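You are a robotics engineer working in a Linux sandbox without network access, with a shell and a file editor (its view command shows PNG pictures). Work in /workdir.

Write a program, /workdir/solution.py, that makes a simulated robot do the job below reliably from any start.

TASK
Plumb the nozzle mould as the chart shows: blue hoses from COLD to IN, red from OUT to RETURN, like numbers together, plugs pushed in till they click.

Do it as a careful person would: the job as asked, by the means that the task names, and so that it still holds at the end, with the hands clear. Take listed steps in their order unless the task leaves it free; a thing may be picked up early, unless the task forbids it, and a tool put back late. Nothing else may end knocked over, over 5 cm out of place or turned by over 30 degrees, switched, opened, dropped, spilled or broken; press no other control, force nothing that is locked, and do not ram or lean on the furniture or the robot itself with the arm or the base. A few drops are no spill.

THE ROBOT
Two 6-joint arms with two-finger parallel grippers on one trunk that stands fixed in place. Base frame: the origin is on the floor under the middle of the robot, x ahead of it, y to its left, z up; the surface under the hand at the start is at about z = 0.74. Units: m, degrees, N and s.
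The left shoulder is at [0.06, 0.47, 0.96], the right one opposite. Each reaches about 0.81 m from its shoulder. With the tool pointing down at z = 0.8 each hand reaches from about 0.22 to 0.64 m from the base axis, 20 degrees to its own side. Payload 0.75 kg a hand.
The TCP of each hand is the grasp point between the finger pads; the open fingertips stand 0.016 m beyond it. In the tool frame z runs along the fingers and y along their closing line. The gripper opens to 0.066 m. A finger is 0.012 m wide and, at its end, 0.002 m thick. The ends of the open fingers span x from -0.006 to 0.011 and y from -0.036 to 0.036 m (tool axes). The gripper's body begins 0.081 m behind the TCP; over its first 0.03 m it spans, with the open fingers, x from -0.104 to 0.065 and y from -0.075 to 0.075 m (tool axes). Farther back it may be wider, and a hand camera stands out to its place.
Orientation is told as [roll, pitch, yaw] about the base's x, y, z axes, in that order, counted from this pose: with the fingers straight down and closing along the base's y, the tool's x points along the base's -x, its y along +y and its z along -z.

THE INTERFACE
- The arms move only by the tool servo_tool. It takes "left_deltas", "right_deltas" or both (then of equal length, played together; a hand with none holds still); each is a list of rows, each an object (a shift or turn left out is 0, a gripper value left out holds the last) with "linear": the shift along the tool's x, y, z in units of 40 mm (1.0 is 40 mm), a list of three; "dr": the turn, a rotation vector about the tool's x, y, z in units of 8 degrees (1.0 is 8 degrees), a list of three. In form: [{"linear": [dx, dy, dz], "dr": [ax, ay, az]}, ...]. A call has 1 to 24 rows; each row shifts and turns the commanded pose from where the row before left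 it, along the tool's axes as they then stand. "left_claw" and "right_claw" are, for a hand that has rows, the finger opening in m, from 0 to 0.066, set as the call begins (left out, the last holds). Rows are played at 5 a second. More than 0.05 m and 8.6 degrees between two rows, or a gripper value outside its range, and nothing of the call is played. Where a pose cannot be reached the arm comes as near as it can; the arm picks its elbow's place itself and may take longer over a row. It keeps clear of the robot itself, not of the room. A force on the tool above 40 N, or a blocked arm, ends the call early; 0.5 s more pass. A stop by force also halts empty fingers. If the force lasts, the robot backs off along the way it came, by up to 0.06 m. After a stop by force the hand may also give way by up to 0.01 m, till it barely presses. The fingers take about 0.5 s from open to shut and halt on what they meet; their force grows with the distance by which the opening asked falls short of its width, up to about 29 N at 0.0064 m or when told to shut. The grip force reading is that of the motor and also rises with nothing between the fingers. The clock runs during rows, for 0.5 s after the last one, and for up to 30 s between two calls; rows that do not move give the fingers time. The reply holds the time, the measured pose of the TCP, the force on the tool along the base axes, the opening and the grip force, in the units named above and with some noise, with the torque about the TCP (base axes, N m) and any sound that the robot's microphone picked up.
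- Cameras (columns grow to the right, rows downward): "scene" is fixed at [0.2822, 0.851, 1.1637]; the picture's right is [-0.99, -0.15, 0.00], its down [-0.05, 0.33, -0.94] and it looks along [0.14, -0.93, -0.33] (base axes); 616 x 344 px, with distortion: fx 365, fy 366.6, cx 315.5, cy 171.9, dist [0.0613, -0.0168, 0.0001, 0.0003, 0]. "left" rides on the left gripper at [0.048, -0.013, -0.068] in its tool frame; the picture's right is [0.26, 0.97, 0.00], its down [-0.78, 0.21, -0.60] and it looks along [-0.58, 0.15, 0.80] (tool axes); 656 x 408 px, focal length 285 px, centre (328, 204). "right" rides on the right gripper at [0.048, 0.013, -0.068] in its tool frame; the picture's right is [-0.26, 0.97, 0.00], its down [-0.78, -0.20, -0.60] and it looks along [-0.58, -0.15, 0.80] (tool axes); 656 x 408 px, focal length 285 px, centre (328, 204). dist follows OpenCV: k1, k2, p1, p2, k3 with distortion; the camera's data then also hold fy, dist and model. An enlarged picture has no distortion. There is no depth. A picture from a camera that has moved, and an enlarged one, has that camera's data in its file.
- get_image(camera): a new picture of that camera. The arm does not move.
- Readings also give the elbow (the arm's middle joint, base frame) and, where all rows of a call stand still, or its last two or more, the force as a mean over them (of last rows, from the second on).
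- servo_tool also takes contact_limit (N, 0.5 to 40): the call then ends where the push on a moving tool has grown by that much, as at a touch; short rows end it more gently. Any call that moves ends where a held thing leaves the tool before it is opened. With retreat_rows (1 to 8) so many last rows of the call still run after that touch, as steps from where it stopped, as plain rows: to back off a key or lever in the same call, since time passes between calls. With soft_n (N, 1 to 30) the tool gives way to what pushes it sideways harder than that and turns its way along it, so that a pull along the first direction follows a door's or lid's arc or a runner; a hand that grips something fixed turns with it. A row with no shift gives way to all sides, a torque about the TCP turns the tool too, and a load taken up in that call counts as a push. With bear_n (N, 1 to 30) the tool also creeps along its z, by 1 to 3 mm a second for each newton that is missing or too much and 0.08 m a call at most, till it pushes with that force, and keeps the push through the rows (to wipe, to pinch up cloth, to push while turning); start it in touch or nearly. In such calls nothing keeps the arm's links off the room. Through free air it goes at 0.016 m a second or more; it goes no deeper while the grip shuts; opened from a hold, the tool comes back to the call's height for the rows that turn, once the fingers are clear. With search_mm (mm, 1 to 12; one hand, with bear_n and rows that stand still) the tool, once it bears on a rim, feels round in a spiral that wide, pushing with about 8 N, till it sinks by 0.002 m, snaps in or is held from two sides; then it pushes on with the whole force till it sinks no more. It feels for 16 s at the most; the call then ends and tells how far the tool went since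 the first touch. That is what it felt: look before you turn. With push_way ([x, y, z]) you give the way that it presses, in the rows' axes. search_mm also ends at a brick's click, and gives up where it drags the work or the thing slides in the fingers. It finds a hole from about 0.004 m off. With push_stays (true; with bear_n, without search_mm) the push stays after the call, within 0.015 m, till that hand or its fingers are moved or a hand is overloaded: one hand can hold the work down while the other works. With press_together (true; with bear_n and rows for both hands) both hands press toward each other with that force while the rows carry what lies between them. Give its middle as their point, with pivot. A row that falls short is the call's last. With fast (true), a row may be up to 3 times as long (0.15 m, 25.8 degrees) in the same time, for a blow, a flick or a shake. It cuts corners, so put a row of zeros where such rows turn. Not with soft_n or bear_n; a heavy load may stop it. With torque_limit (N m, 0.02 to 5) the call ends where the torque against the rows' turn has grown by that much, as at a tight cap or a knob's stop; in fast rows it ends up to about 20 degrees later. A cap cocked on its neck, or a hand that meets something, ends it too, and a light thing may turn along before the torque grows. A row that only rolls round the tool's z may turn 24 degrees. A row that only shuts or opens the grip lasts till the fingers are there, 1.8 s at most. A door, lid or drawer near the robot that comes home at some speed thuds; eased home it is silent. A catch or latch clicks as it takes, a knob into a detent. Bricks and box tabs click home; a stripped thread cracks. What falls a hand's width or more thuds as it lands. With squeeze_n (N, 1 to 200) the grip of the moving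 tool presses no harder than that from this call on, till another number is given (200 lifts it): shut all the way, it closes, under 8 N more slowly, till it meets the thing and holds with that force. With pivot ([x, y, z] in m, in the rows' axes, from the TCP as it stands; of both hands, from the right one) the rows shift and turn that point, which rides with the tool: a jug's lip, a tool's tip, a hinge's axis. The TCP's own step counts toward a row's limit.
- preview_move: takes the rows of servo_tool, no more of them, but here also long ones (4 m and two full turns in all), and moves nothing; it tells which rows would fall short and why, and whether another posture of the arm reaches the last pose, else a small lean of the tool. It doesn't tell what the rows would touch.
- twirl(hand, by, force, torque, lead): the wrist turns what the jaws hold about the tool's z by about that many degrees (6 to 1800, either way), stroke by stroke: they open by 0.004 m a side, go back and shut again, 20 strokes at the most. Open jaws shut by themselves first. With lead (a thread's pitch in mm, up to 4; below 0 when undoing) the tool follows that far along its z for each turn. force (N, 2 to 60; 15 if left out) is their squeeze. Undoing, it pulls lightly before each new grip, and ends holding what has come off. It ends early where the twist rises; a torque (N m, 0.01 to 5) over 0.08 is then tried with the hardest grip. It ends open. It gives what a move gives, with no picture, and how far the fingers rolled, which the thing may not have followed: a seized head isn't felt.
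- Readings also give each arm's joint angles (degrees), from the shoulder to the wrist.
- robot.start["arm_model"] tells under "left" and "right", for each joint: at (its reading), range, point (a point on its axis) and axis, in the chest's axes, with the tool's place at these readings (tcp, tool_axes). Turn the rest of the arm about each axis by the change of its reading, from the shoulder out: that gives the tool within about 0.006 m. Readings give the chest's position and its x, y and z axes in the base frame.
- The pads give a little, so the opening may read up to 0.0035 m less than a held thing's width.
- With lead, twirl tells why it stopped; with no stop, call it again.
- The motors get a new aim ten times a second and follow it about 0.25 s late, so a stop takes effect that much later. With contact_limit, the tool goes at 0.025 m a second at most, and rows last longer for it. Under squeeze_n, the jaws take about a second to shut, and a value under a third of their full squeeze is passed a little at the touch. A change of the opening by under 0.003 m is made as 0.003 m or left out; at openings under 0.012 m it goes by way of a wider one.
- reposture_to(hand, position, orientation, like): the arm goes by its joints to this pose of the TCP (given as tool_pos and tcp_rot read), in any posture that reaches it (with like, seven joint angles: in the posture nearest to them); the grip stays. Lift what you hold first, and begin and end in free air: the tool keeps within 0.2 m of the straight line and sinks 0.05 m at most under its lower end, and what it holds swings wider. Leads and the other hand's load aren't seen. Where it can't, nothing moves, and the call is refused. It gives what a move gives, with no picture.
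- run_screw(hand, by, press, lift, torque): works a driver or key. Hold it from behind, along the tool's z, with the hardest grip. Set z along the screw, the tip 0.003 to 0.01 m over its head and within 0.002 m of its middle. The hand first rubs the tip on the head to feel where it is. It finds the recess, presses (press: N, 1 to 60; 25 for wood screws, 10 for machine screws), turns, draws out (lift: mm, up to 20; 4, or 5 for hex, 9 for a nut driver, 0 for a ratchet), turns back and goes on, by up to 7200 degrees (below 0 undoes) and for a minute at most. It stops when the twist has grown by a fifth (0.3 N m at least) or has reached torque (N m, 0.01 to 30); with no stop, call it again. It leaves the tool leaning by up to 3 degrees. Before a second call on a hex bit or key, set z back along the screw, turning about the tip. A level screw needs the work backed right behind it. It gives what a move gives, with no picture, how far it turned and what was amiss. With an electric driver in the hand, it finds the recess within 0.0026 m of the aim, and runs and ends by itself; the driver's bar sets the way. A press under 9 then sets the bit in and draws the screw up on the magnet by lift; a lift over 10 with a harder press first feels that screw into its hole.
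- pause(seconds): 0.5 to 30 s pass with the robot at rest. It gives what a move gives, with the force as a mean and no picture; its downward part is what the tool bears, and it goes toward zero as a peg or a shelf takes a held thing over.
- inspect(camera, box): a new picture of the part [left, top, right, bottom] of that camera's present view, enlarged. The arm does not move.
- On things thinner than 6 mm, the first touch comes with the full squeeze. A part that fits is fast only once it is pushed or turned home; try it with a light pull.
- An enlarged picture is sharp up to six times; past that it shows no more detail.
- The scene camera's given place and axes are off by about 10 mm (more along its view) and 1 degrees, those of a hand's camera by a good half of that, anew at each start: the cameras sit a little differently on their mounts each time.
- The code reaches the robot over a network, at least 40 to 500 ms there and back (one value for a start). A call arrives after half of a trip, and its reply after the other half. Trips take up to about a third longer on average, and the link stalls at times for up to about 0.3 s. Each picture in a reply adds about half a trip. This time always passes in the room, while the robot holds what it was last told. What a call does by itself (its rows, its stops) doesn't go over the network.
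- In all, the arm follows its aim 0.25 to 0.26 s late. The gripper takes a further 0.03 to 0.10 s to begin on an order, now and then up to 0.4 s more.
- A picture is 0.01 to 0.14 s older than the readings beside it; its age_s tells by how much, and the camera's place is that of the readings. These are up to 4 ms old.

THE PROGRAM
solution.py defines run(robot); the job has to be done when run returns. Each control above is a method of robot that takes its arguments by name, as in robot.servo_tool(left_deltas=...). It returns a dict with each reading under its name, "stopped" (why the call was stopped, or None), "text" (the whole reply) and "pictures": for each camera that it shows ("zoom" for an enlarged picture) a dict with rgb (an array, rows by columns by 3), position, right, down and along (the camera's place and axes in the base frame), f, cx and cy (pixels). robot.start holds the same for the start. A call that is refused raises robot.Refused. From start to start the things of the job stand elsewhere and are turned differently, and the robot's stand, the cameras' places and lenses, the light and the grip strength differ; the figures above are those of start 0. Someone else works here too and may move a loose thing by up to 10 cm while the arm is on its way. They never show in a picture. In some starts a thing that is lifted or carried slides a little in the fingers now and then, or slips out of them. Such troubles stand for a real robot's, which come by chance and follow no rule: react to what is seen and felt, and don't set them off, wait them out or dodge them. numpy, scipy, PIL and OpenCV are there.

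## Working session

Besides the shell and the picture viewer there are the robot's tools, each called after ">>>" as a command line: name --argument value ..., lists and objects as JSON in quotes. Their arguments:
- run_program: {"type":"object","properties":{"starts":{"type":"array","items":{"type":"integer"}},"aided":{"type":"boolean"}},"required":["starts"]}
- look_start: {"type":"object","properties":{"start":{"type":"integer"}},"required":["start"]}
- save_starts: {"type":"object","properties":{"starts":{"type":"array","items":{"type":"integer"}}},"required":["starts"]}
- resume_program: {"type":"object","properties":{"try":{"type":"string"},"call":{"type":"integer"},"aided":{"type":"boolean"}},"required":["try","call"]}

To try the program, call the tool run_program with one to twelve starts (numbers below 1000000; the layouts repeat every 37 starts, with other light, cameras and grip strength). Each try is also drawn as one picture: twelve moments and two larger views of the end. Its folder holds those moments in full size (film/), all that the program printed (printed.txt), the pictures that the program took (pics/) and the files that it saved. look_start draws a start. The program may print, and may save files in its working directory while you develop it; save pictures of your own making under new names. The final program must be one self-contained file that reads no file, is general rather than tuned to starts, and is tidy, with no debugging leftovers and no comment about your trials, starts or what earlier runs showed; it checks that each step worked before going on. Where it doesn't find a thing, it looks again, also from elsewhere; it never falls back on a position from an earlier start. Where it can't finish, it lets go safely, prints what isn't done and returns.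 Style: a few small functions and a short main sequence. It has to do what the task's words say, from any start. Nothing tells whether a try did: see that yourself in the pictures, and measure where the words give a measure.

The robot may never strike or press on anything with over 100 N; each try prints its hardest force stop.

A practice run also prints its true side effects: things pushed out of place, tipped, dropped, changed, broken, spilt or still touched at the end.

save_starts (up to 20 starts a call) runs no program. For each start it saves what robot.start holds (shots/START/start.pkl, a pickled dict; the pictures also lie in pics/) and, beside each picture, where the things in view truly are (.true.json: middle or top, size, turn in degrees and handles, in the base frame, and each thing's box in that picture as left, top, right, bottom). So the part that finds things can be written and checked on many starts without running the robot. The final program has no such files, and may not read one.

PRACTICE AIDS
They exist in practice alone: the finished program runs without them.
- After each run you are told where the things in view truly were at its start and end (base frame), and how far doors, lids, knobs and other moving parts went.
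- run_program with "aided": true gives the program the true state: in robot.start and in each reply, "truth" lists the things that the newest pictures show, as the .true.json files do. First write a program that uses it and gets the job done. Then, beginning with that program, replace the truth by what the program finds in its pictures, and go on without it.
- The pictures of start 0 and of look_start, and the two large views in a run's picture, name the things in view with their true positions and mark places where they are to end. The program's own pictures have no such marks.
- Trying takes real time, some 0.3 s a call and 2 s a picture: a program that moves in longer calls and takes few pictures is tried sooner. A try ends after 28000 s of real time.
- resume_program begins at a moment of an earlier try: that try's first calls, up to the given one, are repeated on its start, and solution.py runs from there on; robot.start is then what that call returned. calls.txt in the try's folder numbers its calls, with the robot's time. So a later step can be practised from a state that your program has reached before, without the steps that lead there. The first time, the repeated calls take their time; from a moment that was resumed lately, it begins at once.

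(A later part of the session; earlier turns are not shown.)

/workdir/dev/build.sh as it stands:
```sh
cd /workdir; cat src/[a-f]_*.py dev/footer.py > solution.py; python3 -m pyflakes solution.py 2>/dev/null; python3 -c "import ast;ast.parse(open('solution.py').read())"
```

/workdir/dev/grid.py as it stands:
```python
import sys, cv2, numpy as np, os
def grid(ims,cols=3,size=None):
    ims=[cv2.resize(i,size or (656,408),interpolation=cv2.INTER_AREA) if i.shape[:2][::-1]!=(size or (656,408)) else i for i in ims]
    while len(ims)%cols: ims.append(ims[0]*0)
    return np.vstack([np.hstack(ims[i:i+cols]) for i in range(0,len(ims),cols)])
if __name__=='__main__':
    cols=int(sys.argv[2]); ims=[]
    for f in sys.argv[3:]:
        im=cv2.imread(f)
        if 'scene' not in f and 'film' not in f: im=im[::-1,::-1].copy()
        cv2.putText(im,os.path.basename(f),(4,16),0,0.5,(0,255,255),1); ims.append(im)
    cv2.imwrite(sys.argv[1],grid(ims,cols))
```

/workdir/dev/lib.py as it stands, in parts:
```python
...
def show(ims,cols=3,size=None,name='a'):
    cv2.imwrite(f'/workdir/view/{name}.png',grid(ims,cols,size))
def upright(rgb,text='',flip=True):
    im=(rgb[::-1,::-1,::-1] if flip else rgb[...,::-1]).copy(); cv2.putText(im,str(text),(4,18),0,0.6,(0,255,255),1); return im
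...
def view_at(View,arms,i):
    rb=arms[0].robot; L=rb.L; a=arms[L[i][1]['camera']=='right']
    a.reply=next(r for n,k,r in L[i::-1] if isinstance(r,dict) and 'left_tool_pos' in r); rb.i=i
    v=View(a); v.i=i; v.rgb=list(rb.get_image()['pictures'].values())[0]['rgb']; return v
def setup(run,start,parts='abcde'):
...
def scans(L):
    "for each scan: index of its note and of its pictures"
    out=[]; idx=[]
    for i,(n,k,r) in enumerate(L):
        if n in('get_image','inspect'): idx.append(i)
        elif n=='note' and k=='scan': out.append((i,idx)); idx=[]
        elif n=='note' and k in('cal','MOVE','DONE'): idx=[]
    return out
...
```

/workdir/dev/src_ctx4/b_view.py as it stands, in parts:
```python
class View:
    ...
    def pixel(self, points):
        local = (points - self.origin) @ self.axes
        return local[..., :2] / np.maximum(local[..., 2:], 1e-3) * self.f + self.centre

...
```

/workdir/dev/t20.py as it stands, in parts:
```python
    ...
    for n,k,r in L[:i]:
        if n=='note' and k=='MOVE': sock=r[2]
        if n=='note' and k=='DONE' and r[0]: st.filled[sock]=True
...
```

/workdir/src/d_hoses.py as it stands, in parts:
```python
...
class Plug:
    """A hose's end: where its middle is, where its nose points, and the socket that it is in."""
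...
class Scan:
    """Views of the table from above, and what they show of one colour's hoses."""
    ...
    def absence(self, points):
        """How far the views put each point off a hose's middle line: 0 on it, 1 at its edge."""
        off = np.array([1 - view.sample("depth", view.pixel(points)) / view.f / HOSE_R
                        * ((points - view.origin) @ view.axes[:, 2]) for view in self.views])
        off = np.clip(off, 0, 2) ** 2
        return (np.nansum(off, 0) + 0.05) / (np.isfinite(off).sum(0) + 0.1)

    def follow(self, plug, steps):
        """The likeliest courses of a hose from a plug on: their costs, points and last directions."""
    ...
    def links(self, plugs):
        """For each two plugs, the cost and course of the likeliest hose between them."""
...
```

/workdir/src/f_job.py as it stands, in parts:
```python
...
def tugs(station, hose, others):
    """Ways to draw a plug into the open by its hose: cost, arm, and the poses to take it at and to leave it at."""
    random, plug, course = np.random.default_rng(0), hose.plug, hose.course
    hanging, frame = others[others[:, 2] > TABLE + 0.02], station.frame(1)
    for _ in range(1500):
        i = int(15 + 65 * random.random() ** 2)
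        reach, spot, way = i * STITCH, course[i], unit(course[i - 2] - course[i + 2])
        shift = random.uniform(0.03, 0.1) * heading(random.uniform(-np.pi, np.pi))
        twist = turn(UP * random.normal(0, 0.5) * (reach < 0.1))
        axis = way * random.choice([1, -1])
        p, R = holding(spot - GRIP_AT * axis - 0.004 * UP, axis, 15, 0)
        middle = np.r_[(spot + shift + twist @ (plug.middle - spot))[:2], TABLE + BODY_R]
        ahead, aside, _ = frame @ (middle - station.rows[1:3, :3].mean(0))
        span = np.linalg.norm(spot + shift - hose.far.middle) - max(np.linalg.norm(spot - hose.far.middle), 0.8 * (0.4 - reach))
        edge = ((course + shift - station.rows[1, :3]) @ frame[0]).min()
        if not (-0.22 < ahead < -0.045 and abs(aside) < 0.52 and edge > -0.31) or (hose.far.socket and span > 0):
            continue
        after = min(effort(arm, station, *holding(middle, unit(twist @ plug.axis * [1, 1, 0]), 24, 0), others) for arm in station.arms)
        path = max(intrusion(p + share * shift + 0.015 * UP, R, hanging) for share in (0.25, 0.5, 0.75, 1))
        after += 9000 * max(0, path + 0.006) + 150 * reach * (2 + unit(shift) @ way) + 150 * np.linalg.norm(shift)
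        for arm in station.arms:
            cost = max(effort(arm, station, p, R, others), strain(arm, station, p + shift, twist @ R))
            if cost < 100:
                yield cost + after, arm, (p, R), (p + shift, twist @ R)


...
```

View /workdir/view/a.png

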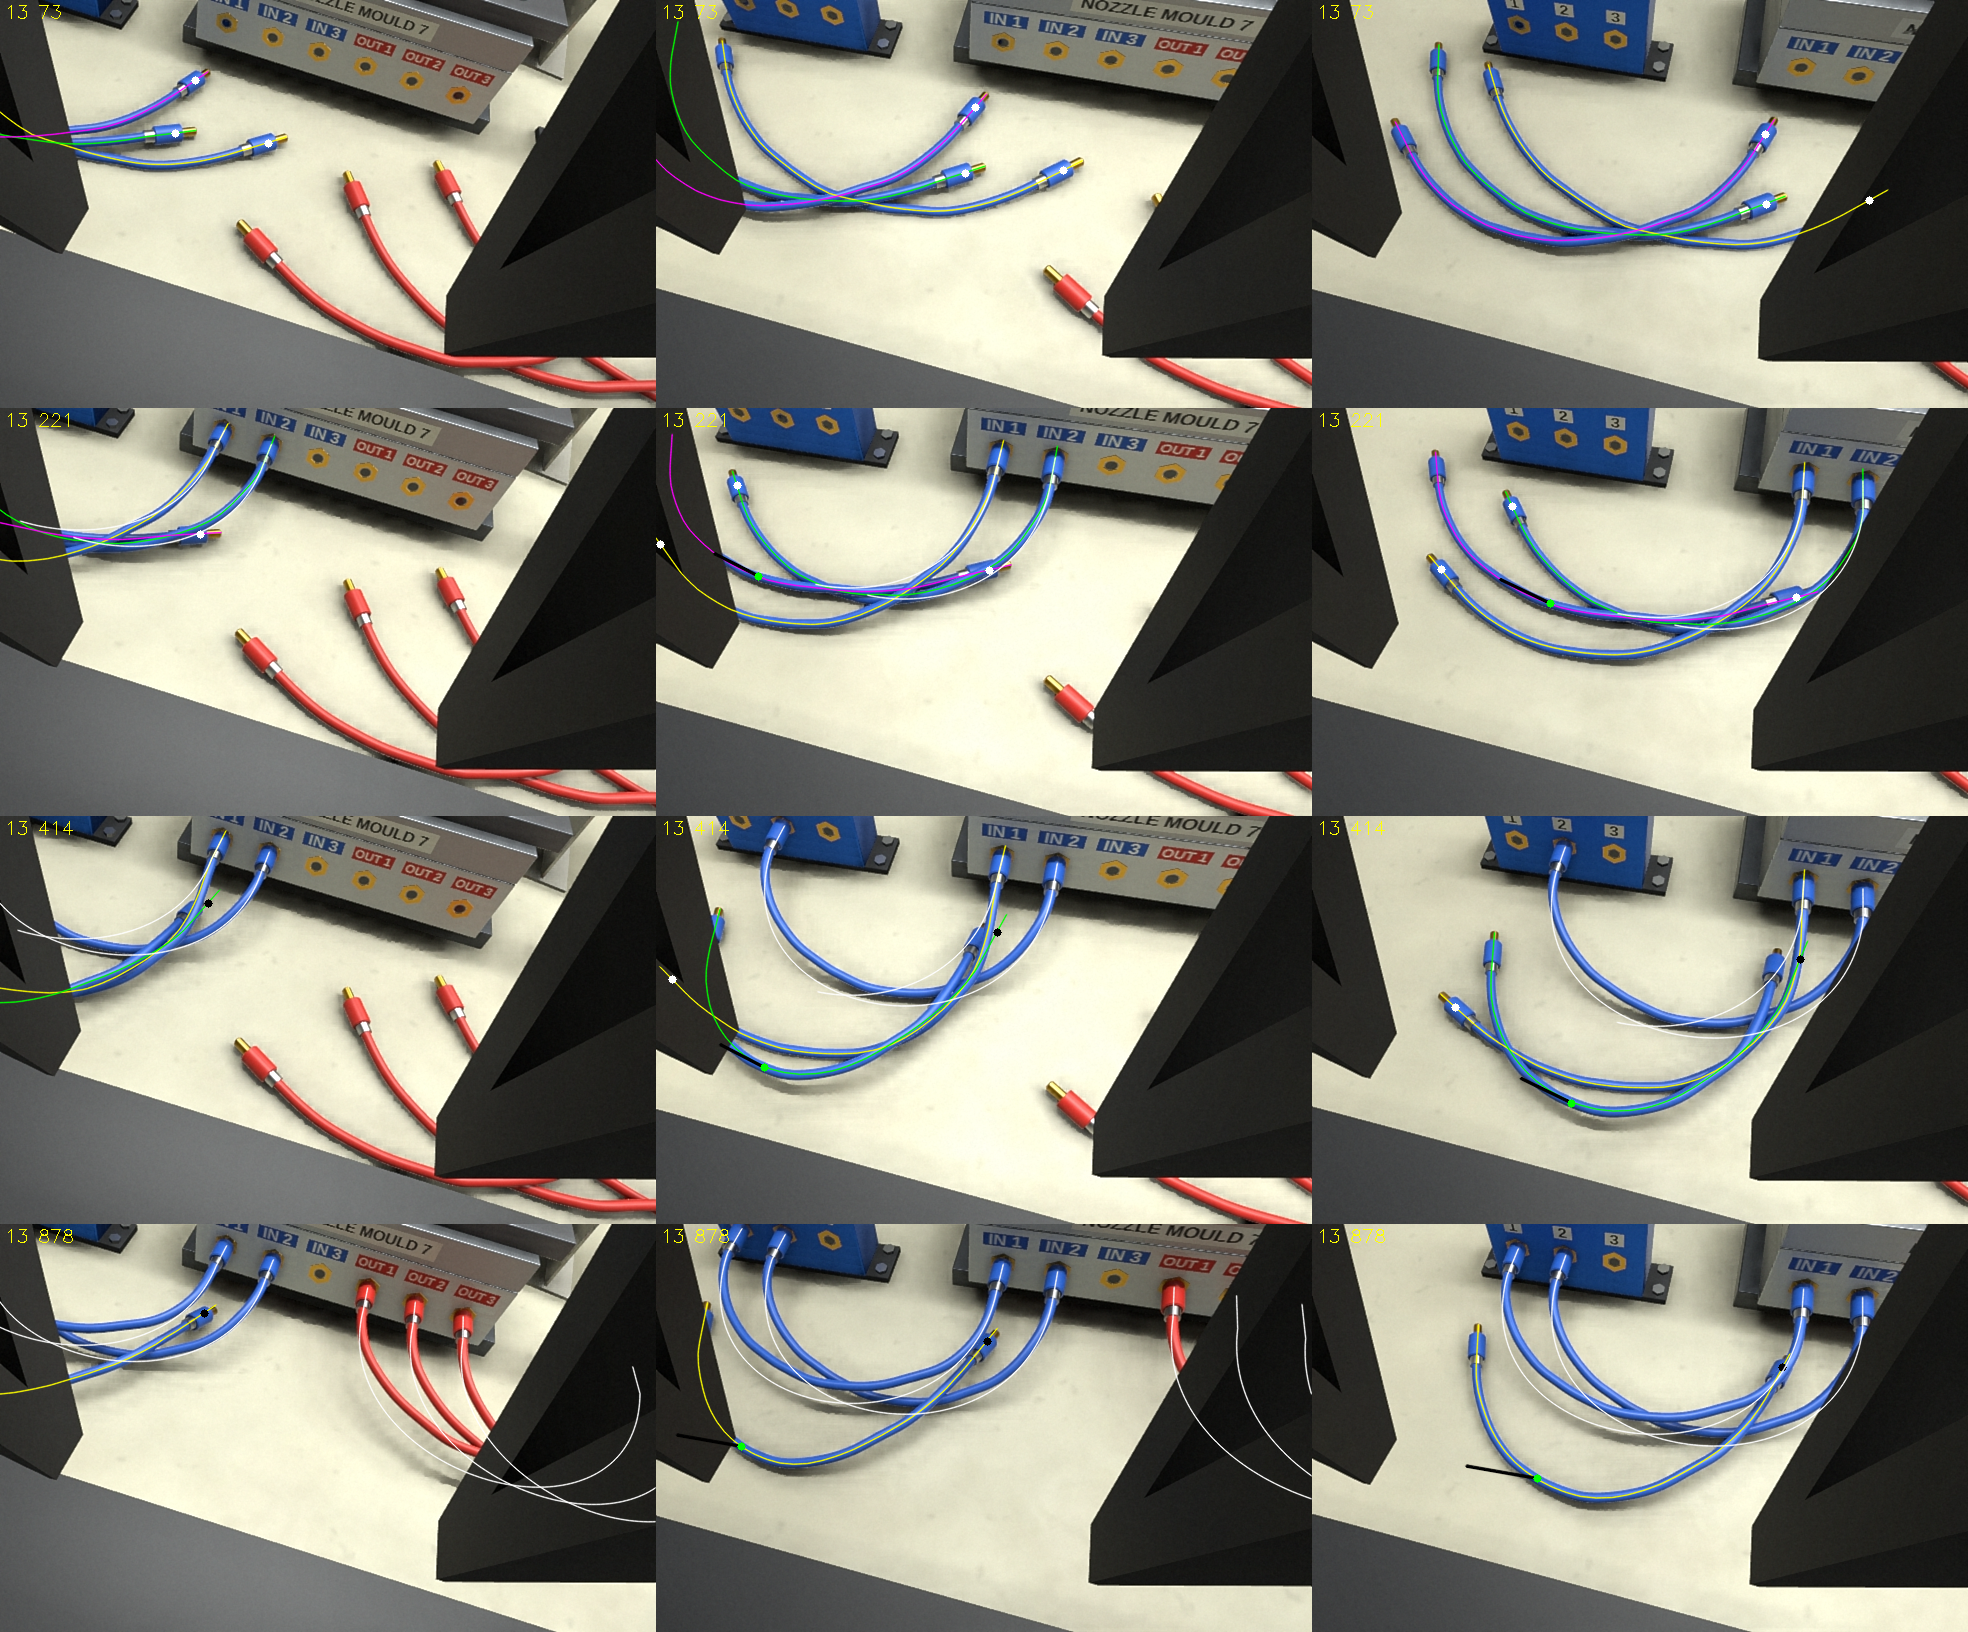

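```bash
cd /workdir; sed -i 's/for _ in range(1500):/for _ in range(900):/' src/f_job.py; sh dev/build.sh; cat > dev/sumr.py <<'E'
import sys,glob,re
run=int(sys.argv[1]); starts=sys.argv[2:] or sorted((d.split('start')[-1] for d in glob.glob(f'/workdir/runs/{run:03d}_start*')),key=int)
for s in starts:
    try: T=open(f'/workdir/runs/{run:03d}_start{s}/notes.txt').read().splitlines()
    except Exception: continue
    out=[]; cur=None
    for l in T:
        w=l.split()
        if len(w)<2 or not w[0].isdigit(): continue
        if w[1]=='scan':
            c=[int(x) for x in re.findall(r'\((\d+), \[',l)]
            m=c[1]-c[0] if len(c)>1 else 0
            if m<20 or int(w[3])%2: out.append(f'<{w[0]} {w[2][0]}{w[3]} m{m}>')
        elif w[1]=='MOVE': cur=dict(i=w[0],s=''.join(re.findall(r'\((\d), (\d)\)',l)[0]),e=0,f='',x='',st=0)
        elif w[1]=='TUG': out.append(f'{{{w[0]} TUG {w[2]}}}'); cur=dict(x='',st=0)
        elif w[1]=='pinch': out.append('p%.1f'%float(w[2]))
        elif w[1]=='enter': cur['e']+=1
        elif w[1]=='seat': cur['x']+='R'
        elif w[1]=='hover':
            cur['st']=1
            if float(w[2])<0.7: cur['x']+='h'+w[2]
        elif w[1]=='down': cur['st']=2
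        elif w[1]=='grip':
            cur['st']=3
            if not 12.5<float(w[2])<17.5: cur['x']+='g%.0f'%float(w[2])
        elif w[1]=='look' and float(w[2])<0.55: cur['x']+='l'
        elif w[1]=='push' and 'snap' in l: cur['f']=w[2]
        elif w[1]=='DONE':
            ok=w[2]=='home' and cur['e']<=2 and not cur['x'] and int(cur['f'] or 0)<25
            out.append(cur['s']+"'"*(cur['e']-1) if ok else f"[{cur['i']} {cur['s']} e{cur['e']} f{cur['f']} {cur['x']} {w[2]}{'' if w[2]=='home' else cur['st']}]")
        elif w[1].isupper() and w[1] not in('MOVE','DONE'): out.append(f'{{{w[0]} {" ".join(w[1:])[:60]}}}')
    print(s,':',' '.join(out))
E
```

```text
(no output)
```

>>> run_program --starts '[2,7,9,10,13,4]' --aided true

```text
start 2: the program ran to its end; ended at 1214 s after 655 calls; force stops 0; side effects: none; picture: runs/028_start2/film.png
truly, at the start (base frame, m): blue hose middle [0.286, 0.193, 0.745]; blue hose plug middle [0.383, 0.354, 0.748], turned -60.0 degrees; blue hose plug middle [0.318, 0.009, 0.748], turned -142.0 degrees; blue hose middle [0.467, 0.258, 0.75]; blue hose plug middle [0.586, 0.402, 0.748], turned -68.0 degrees; blue hose plug middle [0.47, 0.071, 0.748], turned -150.0 degrees; blue hose middle [0.41, 0.12, 0.745]; blue hose plug middle [0.452, 0.303, 0.748], turned -41.0 degrees; blue hose plug middle [0.499, -0.045, 0.748], turned -123.0 degrees; red hose middle [0.38, -0.354, 0.748]; red hose plug middle [0.491, -0.212, 0.748], turned -70.0 degrees; red hose plug middle [0.42, -0.527, 0.748], turned -133.0 degrees; red hose middle [0.393, -0.293, 0.752]; red hose plug middle [0.366, -0.105, 0.748], turned -19.0 degrees; red hose plug middle [0.529, -0.428, 0.748], turned -110.0 degrees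; red hose middle [0.391, -0.317, 0.745]
truly, at the end (base frame, m): blue hose middle [0.453, 0.132, 0.781]; blue hose plug middle [0.545, 0.255, 0.79], turned -89.0 degrees; blue hose plug middle [0.545, 0.008, 0.79], turned -92.0 degrees; blue hose middle [0.454, 0.177, 0.775]; blue hose plug middle [0.545, 0.3, 0.79], turned -90.0 degrees; blue hose plug middle [0.545, 0.053, 0.79], turned -91.0 degrees; blue hose middle [0.453, 0.087, 0.777]; blue hose plug middle [0.545, 0.21, 0.79], turned -90.0 degrees; blue hose plug middle [0.544, -0.037, 0.79], turned -91.0 degrees; red hose middle [0.454, -0.288, 0.779]; red hose plug middle [0.545, -0.173, 0.79], turned -90.0 degrees; red hose plug middle [0.544, -0.42, 0.79], turned -91.0 degrees; red hose middle [0.457, -0.256, 0.776]; red hose plug middle [0.544, -0.128, 0.79], turned -90.0 degrees; red hose middle [0.455, -0.212, 0.775]; red hose plug middle [0.545, -0.083, 0.79], turned -90.0 degrees
calls 960 real 932 cpu 145

start 7: the program ran to its end; ended at 1350 s after 689 calls; force stops 0; side effects: none; picture: runs/028_start7/film.png
truly, at the start (base frame, m): blue hose middle [0.369, 0.215, 0.752]; blue hose plug middle [0.429, 0.392, 0.748], turned -47.0 degrees; blue hose plug middle [0.44, 0.042, 0.748], turned -129.0 degrees; blue hose middle [0.29, 0.08, 0.745]; blue hose plug middle [0.345, 0.259, 0.748], turned -46.0 degrees; blue hose plug middle [0.366, -0.092, 0.748], turned -128.0 degrees; blue hose middle [0.382, 0.128, 0.745]; blue hose plug middle [0.422, 0.312, 0.748], turned -41.0 degrees; blue hose plug middle [0.472, -0.036, 0.748], turned -123.0 degrees; red hose middle [0.235, -0.348, 0.745]; red hose plug middle [0.289, -0.169, 0.748], turned -45.0 degrees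; red hose plug middle [0.312, -0.519, 0.748], turned -127.0 degrees; red hose middle [0.3, -0.341, 0.745]; red hose plug middle [0.36, -0.163, 0.748], turned -47.0 degrees; red hose plug middle [0.371, -0.514, 0.748], turned -129.0 degrees; red hose middle [0.395, -0.266, 0.745]
truly, at the end (base frame, m): blue hose middle [0.403, 0.127, 0.781]; blue hose plug middle [0.495, 0.25, 0.79], turned -90.0 degrees; blue hose plug middle [0.495, 0.003, 0.79], turned -91.0 degrees; blue hose middle [0.403, 0.036, 0.783]; blue hose plug middle [0.495, -0.088, 0.79], turned -90.0 degrees; blue hose middle [0.404, 0.081, 0.776]; blue hose plug middle [0.495, 0.205, 0.79], turned -90.0 degrees; blue hose plug middle [0.495, -0.043, 0.79], turned -89.0 degrees; red hose middle [0.403, -0.346, 0.782]; red hose plug middle [0.495, -0.223, 0.79], turned -90.0 degrees; red hose plug middle [0.495, -0.47, 0.79], turned -90.0 degrees; red hose middle [0.403, -0.302, 0.778]; red hose plug middle [0.495, -0.178, 0.79], turned -89.0 degrees; red hose plug middle [0.495, -0.425, 0.79], turned -90.0 degrees; red hose middle [0.405, -0.256, 0.774]; red hose plug middle [0.495, -0.133, 0.79], turned -90.0 degrees
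calls 973 real 1086 cpu 263

start 9: the program ran to its end; ended at 1298 s after 760 calls; force stops 1, the hardest at 40 N; side effects: none; picture: runs/028_start9/film.png
truly, at the start (base frame, m): blue hose middle [0.245, 0.004, 0.743]; blue hose plug middle [0.299, 0.18, 0.748], turned -45.0 degrees; blue hose plug middle [0.34, -0.145, 0.748], turned -111.0 degrees; blue hose middle [0.455, 0.15, 0.745]; blue hose plug middle [0.58, 0.29, 0.748], turned -70.0 degrees; blue hose plug middle [0.453, -0.038, 0.748], turned -152.0 degrees; blue hose middle [0.45, 0.055, 0.75]; blue hose plug middle [0.505, 0.236, 0.748], turned -46.0 degrees; blue hose plug middle [0.524, -0.115, 0.748], turned -128.0 degrees; red hose middle [0.466, -0.498, 0.745]; red hose plug middle [0.47, -0.31, 0.748], turned -30.0 degrees; red hose plug middle [0.585, -0.642, 0.748], turned -112.0 degrees; red hose middle [0.271, -0.277, 0.747]; red hose plug middle [0.313, -0.093, 0.748], turned -41.0 degrees; red hose plug middle [0.358, -0.444, 0.748], turned -125.0 degrees; red hose middle [0.339, -0.306, 0.745]
truly, at the end (base frame, m): blue hose middle [0.243, 0.006, 0.743]; blue hose plug middle [0.299, 0.18, 0.748], turned -46.0 degrees; blue hose middle [0.453, 0.077, 0.777]; blue hose plug middle [0.545, 0.2, 0.79], turned -91.0 degrees; blue hose plug middle [0.544, -0.047, 0.79], turned -92.0 degrees; blue hose middle [0.453, -0.016, 0.785]; blue hose plug middle [0.545, 0.11, 0.79], turned -91.0 degrees; blue hose plug middle [0.545, -0.137, 0.79], turned -90.0 degrees; red hose middle [0.453, -0.393, 0.781]; red hose plug middle [0.544, -0.273, 0.79], turned -90.0 degrees; red hose plug middle [0.545, -0.52, 0.79], turned -90.0 degrees; red hose middle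 [0.457, -0.346, 0.782]; red hose plug middle [0.545, -0.228, 0.79], turned -90.0 degrees; red hose plug middle [0.544, -0.475, 0.79], turned -90.0 degrees; red hose middle [0.454, -0.31, 0.777]; red hose plug middle [0.545, -0.183, 0.79], turned -90.0 degrees
Not done: no plug has clicked into COLD 2.
Not done: no plug has clicked into IN 2.
calls 1077 real 1115 cpu 254

start 10: the program ran to its end; ended at 1347 s after 715 calls; force stops 0; side effects: none; picture: runs/028_start10/film.png
truly, at the start (base frame, m): blue hose middle [0.246, -0.027, 0.743]; blue hose plug middle [0.292, 0.155, 0.748], turned -43.0 degrees; blue hose plug middle [0.329, -0.194, 0.748], turned -125.0 degrees; blue hose middle [0.394, 0.118, 0.748]; blue hose plug middle [0.415, 0.296, 0.748], turned -40.0 degrees; blue hose plug middle [0.518, -0.014, 0.748], turned -105.0 degrees; blue hose middle [0.415, 0.052, 0.745]; blue hose plug middle [0.453, 0.235, 0.748], turned -39.0 degrees; blue hose plug middle [0.512, -0.104, 0.748], turned -116.0 degrees; red hose middle [0.364, -0.442, 0.747]; red hose plug middle [0.462, -0.281, 0.748], turned -59.0 degrees; red hose plug middle [0.396, -0.625, 0.748], turned -141.0 degrees; red hose middle [0.258, -0.33, 0.744]; red hose plug middle [0.288, -0.15, 0.758], turned -42.0 degrees; red hose plug middle [0.366, -0.476, 0.748], turned -112.0 degrees; red hose middle [0.403, -0.312, 0.745]
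truly, at the end (base frame, m): blue hose middle [0.453, -0.014, 0.782]; blue hose plug middle [0.545, -0.138, 0.79], turned -90.0 degrees; blue hose middle [0.453, 0.075, 0.778]; blue hose plug middle [0.545, 0.2, 0.79], turned -91.0 degrees; blue hose middle [0.455, 0.031, 0.774]; blue hose plug middle [0.545, 0.155, 0.79], turned -90.0 degrees; blue hose plug middle [0.545, -0.093, 0.79], turned -90.0 degrees; red hose middle [0.453, -0.396, 0.781]; red hose plug middle [0.545, -0.273, 0.79], turned -89.0 degrees; red hose plug middle [0.545, -0.52, 0.79], turned -90.0 degrees; red hose middle [0.452, -0.352, 0.785]; red hose plug middle [0.545, -0.227, 0.79], turned -90.0 degrees; red hose plug middle [0.545, -0.475, 0.79], turned -90.0 degrees; red hose middle [0.454, -0.306, 0.776]; red hose plug middle [0.545, -0.183, 0.79], turned -90.0 degrees; red hose plug middle [0.545, -0.43, 0.79], turned -90.0 degrees
calls 1062 real 1098 cpu 165

start 13: the program ran to its end; ended at 978 s after 560 calls; force stops 0; side effects: none; picture: runs/028_start13/film.png
truly, at the start (base frame, m): blue hose middle [0.3, 0.16, 0.752]; blue hose plug middle [0.337, 0.336, 0.748], turned -45.0 degrees; blue hose plug middle [0.408, 0.016, 0.748], turned -110.0 degrees; blue hose middle [0.317, 0.193, 0.747]; blue hose plug middle [0.431, 0.338, 0.748], turned -69.0 degrees; blue hose plug middle [0.34, 0.01, 0.748], turned -142.0 degrees; blue hose middle [0.324, 0.113, 0.745]; blue hose plug middle [0.418, 0.276, 0.748], turned -58.0 degrees; blue hose plug middle [0.362, -0.069, 0.748], turned -138.0 degrees; red hose middle [0.274, -0.386, 0.745]; red hose plug middle [0.384, -0.232, 0.748], turned -62.0 degrees; red hose plug middle [0.292, -0.57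, 0.748], turned -143.0 degrees; red hose middle [0.258, -0.314, 0.748]; red hose plug middle [0.34, -0.152, 0.748], turned -60.0 degrees; red hose plug middle [0.318, -0.49, 0.748], turned -133.0 degrees; red hose middle [0.252, -0.27, 0.749]
truly, at the end (base frame, m): blue hose plug middle [0.445, 0.003, 0.79], turned -90.0 degrees; blue hose middle [0.353, 0.081, 0.778]; blue hose plug middle [0.444, 0.205, 0.79], turned -90.0 degrees; blue hose plug middle [0.445, -0.042, 0.79], turned -90.0 degrees; blue hose middle [0.354, 0.036, 0.775]; blue hose plug middle [0.445, 0.16, 0.79], turned -90.0 degrees; blue hose plug middle [0.445, -0.087, 0.79], turned -90.0 degrees; red hose middle [0.355, -0.347, 0.774]; red hose plug middle [0.445, -0.223, 0.79], turned -89.0 degrees; red hose plug middle [0.445, -0.47, 0.79], turned -90.0 degrees; red hose middle [0.353, -0.301, 0.779]; red hose plug middle [0.445, -0.178, 0.79], turned -90.0 degrees; red hose plug middle [0.445, -0.425, 0.79], turned -90.0 degrees; red hose middle [0.353, -0.256, 0.782]; red hose plug middle [0.445, -0.133, 0.79], turned -90.0 degrees; red hose plug middle [0.445, -0.38, 0.79], turned -90.0 degrees
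calls 827 real 809 cpu 126

start 4: the program ran to its end; ended at 1069 s after 574 calls; force stops 0; side effects: none; picture: runs/028_start4/film.png
truly, at the start (base frame, m): blue hose middle [0.37, 0.139, 0.752]; blue hose plug middle [0.403, 0.322, 0.748], turned -39.0 degrees; blue hose plug middle [0.464, -0.023, 0.748], turned -121.0 degrees; blue hose middle [0.281, 0.041, 0.745]; blue hose plug middle [0.349, 0.216, 0.748], turned -50.0 degrees; blue hose plug middle [0.346, -0.135, 0.748], turned -131.0 degrees; blue hose middle [0.373, 0.051, 0.745]; blue hose plug middle [0.446, 0.224, 0.748], turned -52.0 degrees; blue hose plug middle [0.431, -0.127, 0.748], turned -134.0 degrees; red hose middle [0.303, -0.387, 0.75]; red hose plug middle [0.448, -0.272, 0.748], turned -81.0 degrees; red hose plug middle [0.281, -0.57, 0.748], turned -157.0 degrees; red hose middle [0.298, -0.395, 0.745]; red hose plug middle [0.346, -0.214, 0.748], turned -43.0 degrees; red hose plug middle [0.384, -0.559, 0.748], turned -122.0 degrees; red hose middle [0.357, -0.393, 0.745]
truly, at the end (base frame, m): blue hose middle [0.403, 0.078, 0.787]; blue hose plug middle [0.495, 0.2, 0.79], turned -91.0 degrees; blue hose middle [0.403, -0.014, 0.779]; blue hose plug middle [0.494, -0.138, 0.79], turned -90.0 degrees; blue hose middle [0.404, 0.031, 0.775]; blue hose plug middle [0.495, 0.155, 0.79], turned -91.0 degrees; red hose middle [0.402, -0.396, 0.785]; red hose plug middle [0.495, -0.273, 0.79], turned -90.0 degrees; red hose plug middle [0.495, -0.52, 0.79], turned -90.0 degrees; red hose middle [0.403, -0.307, 0.78]; red hose plug middle [0.495, -0.183, 0.79], turned -89.0 degrees; red hose plug middle [0.495, -0.43, 0.79], turned -90.0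 degrees; red hose middle [0.404, -0.351, 0.776]; red hose plug middle [0.495, -0.228, 0.79], turned -89.0 degrees; red hose plug middle [0.495, -0.475, 0.79], turned -90.0 degrees
calls 864 real 900 cpu 123
```

```bash
cd /workdir/dev; python3 sumr.py 28; grep -E "TUG|pinch" ../runs/028_start*/notes.txt | cut -c9-200
```

```text
2 : [89 10 e0 f  None3] 20 22 21 12 10 11 [537 02 e0 f  None3] 00 01 <709 b1 m0> {713 TUG 19} p5.8 02 30 31 32
4 : 11 12 22 10 21 20 01 02 00 31 30' 32
7 : [107 22 e0 f  None3] 22 11 10 21' 20 12 01 00 02 30 31 32
9 : <90 b5 m57> 22 <179 b5 m56> 21 <271 b5 m62> 12 20 10 [636 02 e2 f  None3] [703 02 e3 f26  home] 00 31 [943 30 e0 f g12 None3] 30 32
10 : 11 22' [259 21 e1 f  None3] 10' 21 [508 20 e3 f21  home] 12 02 01 00 30' 31 32
13 : 12 22 21 20 11 [434 10 e1 f21 h0.49 home] 02 01 00 30 31 32
028_start2/notes.txt:713 TUG 19 left [472.  222.9 792.1] [-19.7 -47.3   0. ] [ -0.  -0. -17.]
028_start2/notes.txt:721   pinch 5.8
```

```bash
cd /workdir/dev; grep -E " (scan|MOVE|DONE)" ../runs/028_start9/notes.txt | cut -c1-150 | sed -n 1,40p; sed -n '/^89 MOVE/,/DONE/p;/^537 MOVE/,/DONE/p' ../runs/028_start2/notes.txt | cut -c1-150; sed -n '/^107 MOVE/,/DONE/p' ../runs/028_start7/notes.txt | cut -c1-150;  sed -n '/^943 MOVE/,/DONE/p' ../runs/028_start9/notes.txt | cut -c1-150; sed -i 's/sock=r\[2\]/sock=r[2]/' t20.py; python3 t20.py 28 9 0,1,2 80 500 | cut -c1-150
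```

```text
90 scan blue 5 [(109, [(0, 1), (2, 3), (4, 4)]), (166, [(0, 1), (2, 2), (3, 3), (4, 4)])]
104 scan red 6 [(97, [(0, 4), (1, 3), (2, 5)]), (360, [(0, 0), (1, 3), (2, 5), (4, 4)])]
107 MOVE 64 [ 0.47  -0.308  0.745] (2, 2) right 35 0 -12
143 DONE home
179 scan blue 5 [(108, [(0, 1), (2, 3), (4, 4)]), (164, [(0, 0), (1, 1), (2, 3), (4, 4)])]
193 scan red 6 [(107, [(0, 1), (2, 5), (3, 4)]), (363, [(0, 0), (1, 1), (2, 5), (3, 4)])]
196 MOVE 65 [ 0.313 -0.09   0.747] (2, 1) right 20 0 0
235 DONE home
271 scan blue 5 [(100, [(0, 1), (2, 3), (4, 4)]), (162, [(0, 1), (2, 2), (3, 3), (4, 4)])]
285 scan red 6 [(107, [(0, 2), (1, 3), (4, 5)]), (364, [(0, 0), (1, 3), (2, 2), (4, 5)])]
288 MOVE 73 [ 0.526 -0.113  0.745] (1, 2) right 35 7 0
331 DONE home
347 scan blue 6 [(370, [(0, 2), (1, 1), (3, 5), (4, 4)]), (628, [(0, 0), (1, 1), (2, 2), (3, 5), (4, 4)])]
361 scan red 6 [(108, [(0, 2), (1, 3), (4, 5)]), (365, [(0, 0), (1, 3), (2, 2), (4, 5)])]
364 MOVE 12 [ 0.388 -0.122  0.746] (2, 0) right 20 0 0
407 DONE home
423 scan blue 6 [(392, [(0, 3), (1, 1), (2, 5), (4, 4)]), (644, [(0, 3), (1, 1), (2, 2), (4, 4), (5, 5)])]
426 MOVE 26 [ 0.458 -0.036  0.738] (1, 0) left 35 -7 -24
475 DONE home
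490 scan blue 6 [(381, [(0, 5), (1, 4), (2, 2), (3, 3)]), (640, [(0, 5), (1, 1), (2, 2), (3, 3), (4, 4)])]
503 scan blue 6 [(387, [(0, 5), (1, 4), (2, 2), (3, 3)]), (640, [(0, 5), (1, 1), (2, 2), (3, 3), (4, 4)])]
516 scan blue 6 [(382, [(0, 4), (1, 3), (2, 2), (5, 5)]), (641, [(0, 0), (1, 3), (2, 2), (4, 4), (5, 5)])]
529 scan blue 6 [(390, [(0, 5), (1, 4), (2, 2), (3, 3)]), (645, [(0, 5), (1, 1), (2, 2), (3, 3), (4, 4)])]
542 scan blue 6 [(388, [(0, 5), (1, 4), (2, 2), (3, 3)]), (643, [(0, 5), (1, 1), (2, 2), (3, 3), (4, 4)])]
555 scan blue 6 [(387, [(0, 4), (1, 3), (2, 2), (5, 5)]), (641, [(0, 0), (1, 3), (2, 2), (4, 4), (5, 5)])]
568 scan blue 6 [(382, [(0, 5), (1, 4), (2, 2), (3, 3)]), (640, [(0, 5), (1, 1), (2, 2), (3, 3), (4, 4)])]
581 scan blue 6 [(400, [(0, 5), (1, 4), (2, 2), (3, 3)]), (649, [(0, 5), (1, 1), (2, 2), (3, 3), (4, 4)])]
594 scan blue 6 [(389, [(0, 4), (1, 3), (2, 2), (5, 5)]), (641, [(0, 0), (1, 3), (2, 2), (4, 4), (5, 5)])]
607 scan blue 6 [(376, [(0, 5), (1, 4), (2, 2), (3, 3)]), (635, [(0, 5), (1, 1), (2, 2), (3, 3), (4, 4)])]
620 scan blue 6 [(375, [(0, 5), (1, 4), (2, 2), (3, 3)]), (637, [(0, 5), (1, 1), (2, 2), (3, 3), (4, 4)])]
633 scan blue 6 [(382, [(0, 5), (1, 4), (2, 2), (3, 3)]), (637, [(0, 0), (1, 4), (2, 2), (3, 3), (5, 5)])]
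636 MOVE 28 [0.447 0.138 0.749] (0, 2) left 20 0 0
685 DONE None
700 scan blue 6 [(390, [(0, 5), (1, 4), (2, 2), (3, 3)]), (644, [(0, 5), (1, 1), (2, 2), (3, 3), (4, 4)])]
703 MOVE 92 [0.445 0.143 0.752] (0, 2) left 25 7 0
794 DONE home
809 scan blue 4 [(341, [(0, 3), (1, 1), (2, 2)]), (600, [(0, 0), (1, 1), (2, 2), (3, 3)])]
812 MOVE 0 [0.521 0.231 0.75 ] (0, 0) left 25 0 0
859 DONE home
875 scan red 6 [(122, [(0, 3), (1, 4), (2, 5)]), (224, [(0, 3), (1, 5), (2, 4)])]
89 MOVE 22 [0.466 0.072 0.749] (1, 0) left 25 0 0
94 hover 1.0 [ 3.2  1.  -0.7] [469.3  72.5 747.9]
96   glide [ 0.5  2.6 -0.9] [ 0.2 -0.3 -0.1  0.1 -0.2 -0. ]
98   glide [ 0.3 -0.6 -0.2] [ 0.2 -0.3 -0.2 -0.2 -0.   0.3]
100   down [-0.7  0.8 -0.5]
102   grip 14.6 27.9 [-9.7  0.3 15.3]
106 look 0.9 [0.6 1.6 0.7] [ -4.9  -0.3 -16.9]
107 socket 1.0 [-0.3  0.5  0.4]
109 DONE None
537 MOVE 12 [0.374 0.263 0.748] (0, 2) left 25 14 0
541 hover 0.96 [0.1 0.4 1.4] [374.5 263.1 749.1]
543   glide [ 3.4 -2.6  3. ] [-0.1 -0.3 -0.1 -0.2 -0.   0.3]
545   glide [ 0.2 -0.1  0.3] [-0.1 -0.2 -0.2 -0.1  0.1  0.1]
547   down [-2.2  2.  -0.7]
549   grip 14.6 28.4 [-7.3 -2.3 15.7]
553 look 0.85 [ 2.1  1.9 -1.6] [ -5.3  -0.3 -19.1]
554 socket 1.0 [-0.6  0.8  0.8]
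556 DONE None
107 MOVE 16 [ 0.456 -0.09   0.749] (2, 2) right 25 -14 0
111 hover 0.96 [ 0.8  1.8 -1.5] [456.4 -87.9 747.8]
113   glide [0.5 0.3 0.2] [ 0.2 -0.3 -0.1 -0.3 -0.1  0.3]
115   down [-0.5 -0.7  0. ]
117   grip 14.4 33.0 [-8.9 -0.1 19.4]
121 look 0.8 [ 0.2 -0.1 -0.3] [ 0.  -0.   0.1]
122 socket 1.0 [ 0.   0.1 -0.3]
124 DONE None
943 MOVE 51 [ 0.42  -0.473  0.747] (3, 0) right 20 -14 0
947 hover 0.86 [ 2.6 -0.7  0.5] [ 422.5 -473.8  747.3]
949   glide [0.2 0.4 0.4] [-0.  -0.  -0.2 -0.4  0.3  0.4]
951   down [-0.3 -1.3  0.9]
953   grip 12.200000000000001 33.0 [-2.3  3.7 24.5]
954 DONE None
   scan blue 5 [(109, [(0, 1), (2, 3), (4, 4)]), (166, [(0, 1), (2, 2), (3, 3), (4, 4)])]
     [ 340. -142.  749.]  (1, 0) burial 279 doubt 0 under True intr -115 (15, 'right', (35, 0, 0))
     [ 340. -142.  749.]  (1, 1) burial 298 doubt 0 under True intr -115 (7, 'right', (35, 0, 0))
     [ 340. -142.  749.]  (1, 2) burial 193 doubt 0 under True intr -115 (4, 'right', (35, 0, 0))
     [ 524. -111.  748.]  (1, 0) burial 154 doubt 0 under False intr -42 (30, 'right', (35, 7, 0))
     [ 524. -111.  748.]  (1, 1) burial 84 doubt 0 under False intr -42 (22, 'right', (35, 7, 0))
     [ 524. -111.  748.]  (1, 2) burial 60 doubt 0 under False intr -42 (19, 'right', (35, 7, 0))
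     [456. -33. 750.] hidden (1, 0) burial 70 doubt 0 under False intr 13 None
     [456. -33. 750.] hidden (1, 1) burial 165 doubt 0 under False intr 13 None
     [456. -33. 750.] hidden (1, 2) burial 74 doubt 0 under False intr 13 None
    tug 217 91 left [432. 170. 758.] [27. 46.  0.] [0. 0. 0.]
    tug 217 92 left [428. 159. 758.] [23. 20.  0.] [0. 0. 0.]
   times 16.0 0.5 4.7
   scan blue 6 [(387, [(0, 5), (1, 4), (2, 2), (3, 3)]), (640, [(0, 5), (1, 1), (2, 2), (3, 3), (4, 4)])]
   times 4.5 0.0 0.0
```

View /workdir/view/a.png

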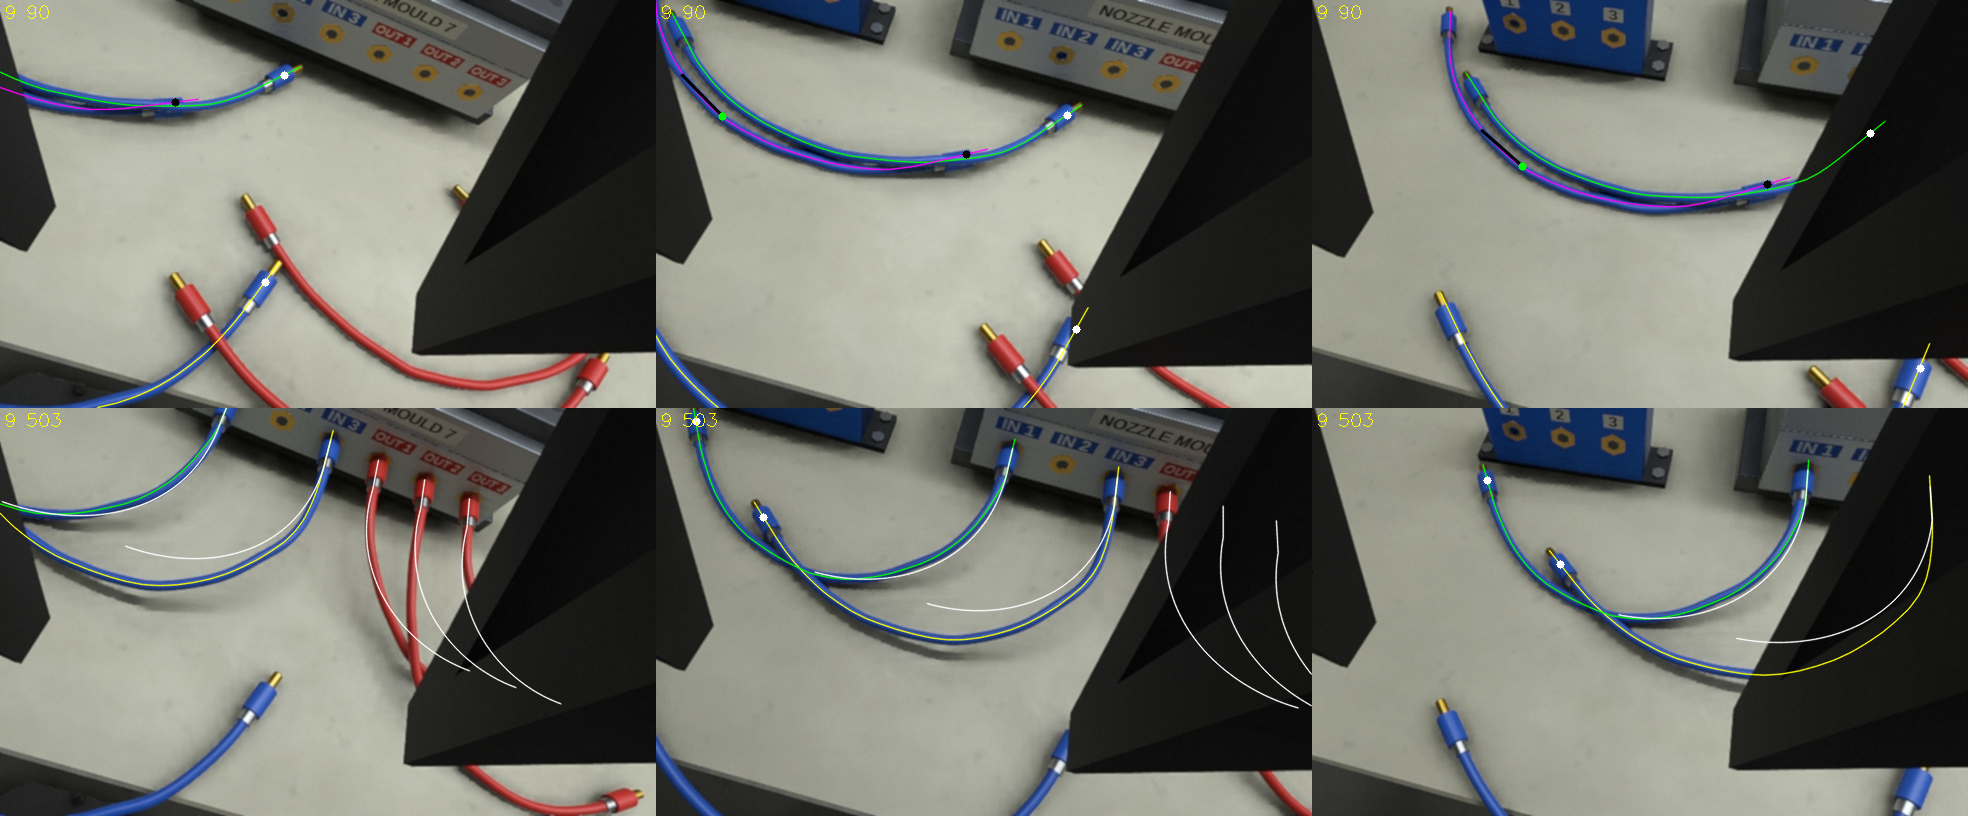

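```bash
cd /workdir/dev; cat > t21.py <<'E'
"all links of a scan, with the courses of one"
from lib import *
run,start,want=sys.argv[1:4]; ns,L,arms,st=setup(run,start,'abcdef'); globals().update(ns); ims=[]
i,idx=min(scans(L),key=lambda s:abs(s[0]-int(want))); col=L[i][2][0]
V=[view_at(View,arms,j) for j in idx]; sc=Scan(V,col,st); P=[Plug(col,m,a,s) for m,a,s in L[i+1][2]]
K=sc.links(P); print({k:round(v[0]) for k,v in K.items() if v[0]<2000})
for p in P: print((p.middle*1e3).round(),p.axis.round(2),p.socket)
a,b=map(int,sys.argv[4:6]); c=K[a,b][1]; print(sc.absence(c).round(1)); print(((c[:,2]-0.74)*1e3).round())
for v in V[:6]:
    im=v.rgb.copy(); im[np.isnan(v.maps['depth'])]//=2
    for k,colr in (a,(255,255,0)),(b,(0,255,0)):
        for path in sc.follow(P[k],14)[1][::10]: cv2.polylines(im,[np.int32(v.pixel(path)*16)],False,colr,1,cv2.LINE_AA,4)
    ims.append(upright(im,i))
show(ims,3)
E
python3 t21.py 28 9 503 2 3
```

```text
{(0, 4): 1572, (0, 5): 40, (1, 4): 47, (1, 5): 1285, (2, 3): 973, (4, 5): 1598}
[ 546. -135.  790.] [ 1. -0.  0.] (1, 2)
[546. -45. 790.] [ 1. -0.  0.] (1, 0)
[298. 182. 753.] [0.72 0.69 0.01] None
[ 339. -145.  740.] [ 0.92 -0.36  0.12] None
[522. 232. 751.] [0.85 0.52 0.05] None
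[446. 138. 750.] [ 0.67  0.73 -0.12] None
[0.6 0.  0.1 0.1 0.1 0.1 0.1 0.  0.  0.1 0.1 0.1 0.1 0.1 0.5 0.5 0.5 0.1 0.  0.  0.1 0.1 0.1 0.1 0.1 0.2 0.1 0.1 0.8]
[ 12.  12.  14.  19.  24.  31.  38.  47.  57.  66.  78.  89. 100. 111. 121.  80.  71.  61.  52.  43.  33.  24.  16.  11.   7.   3.   1.  -2.  -3.]
```

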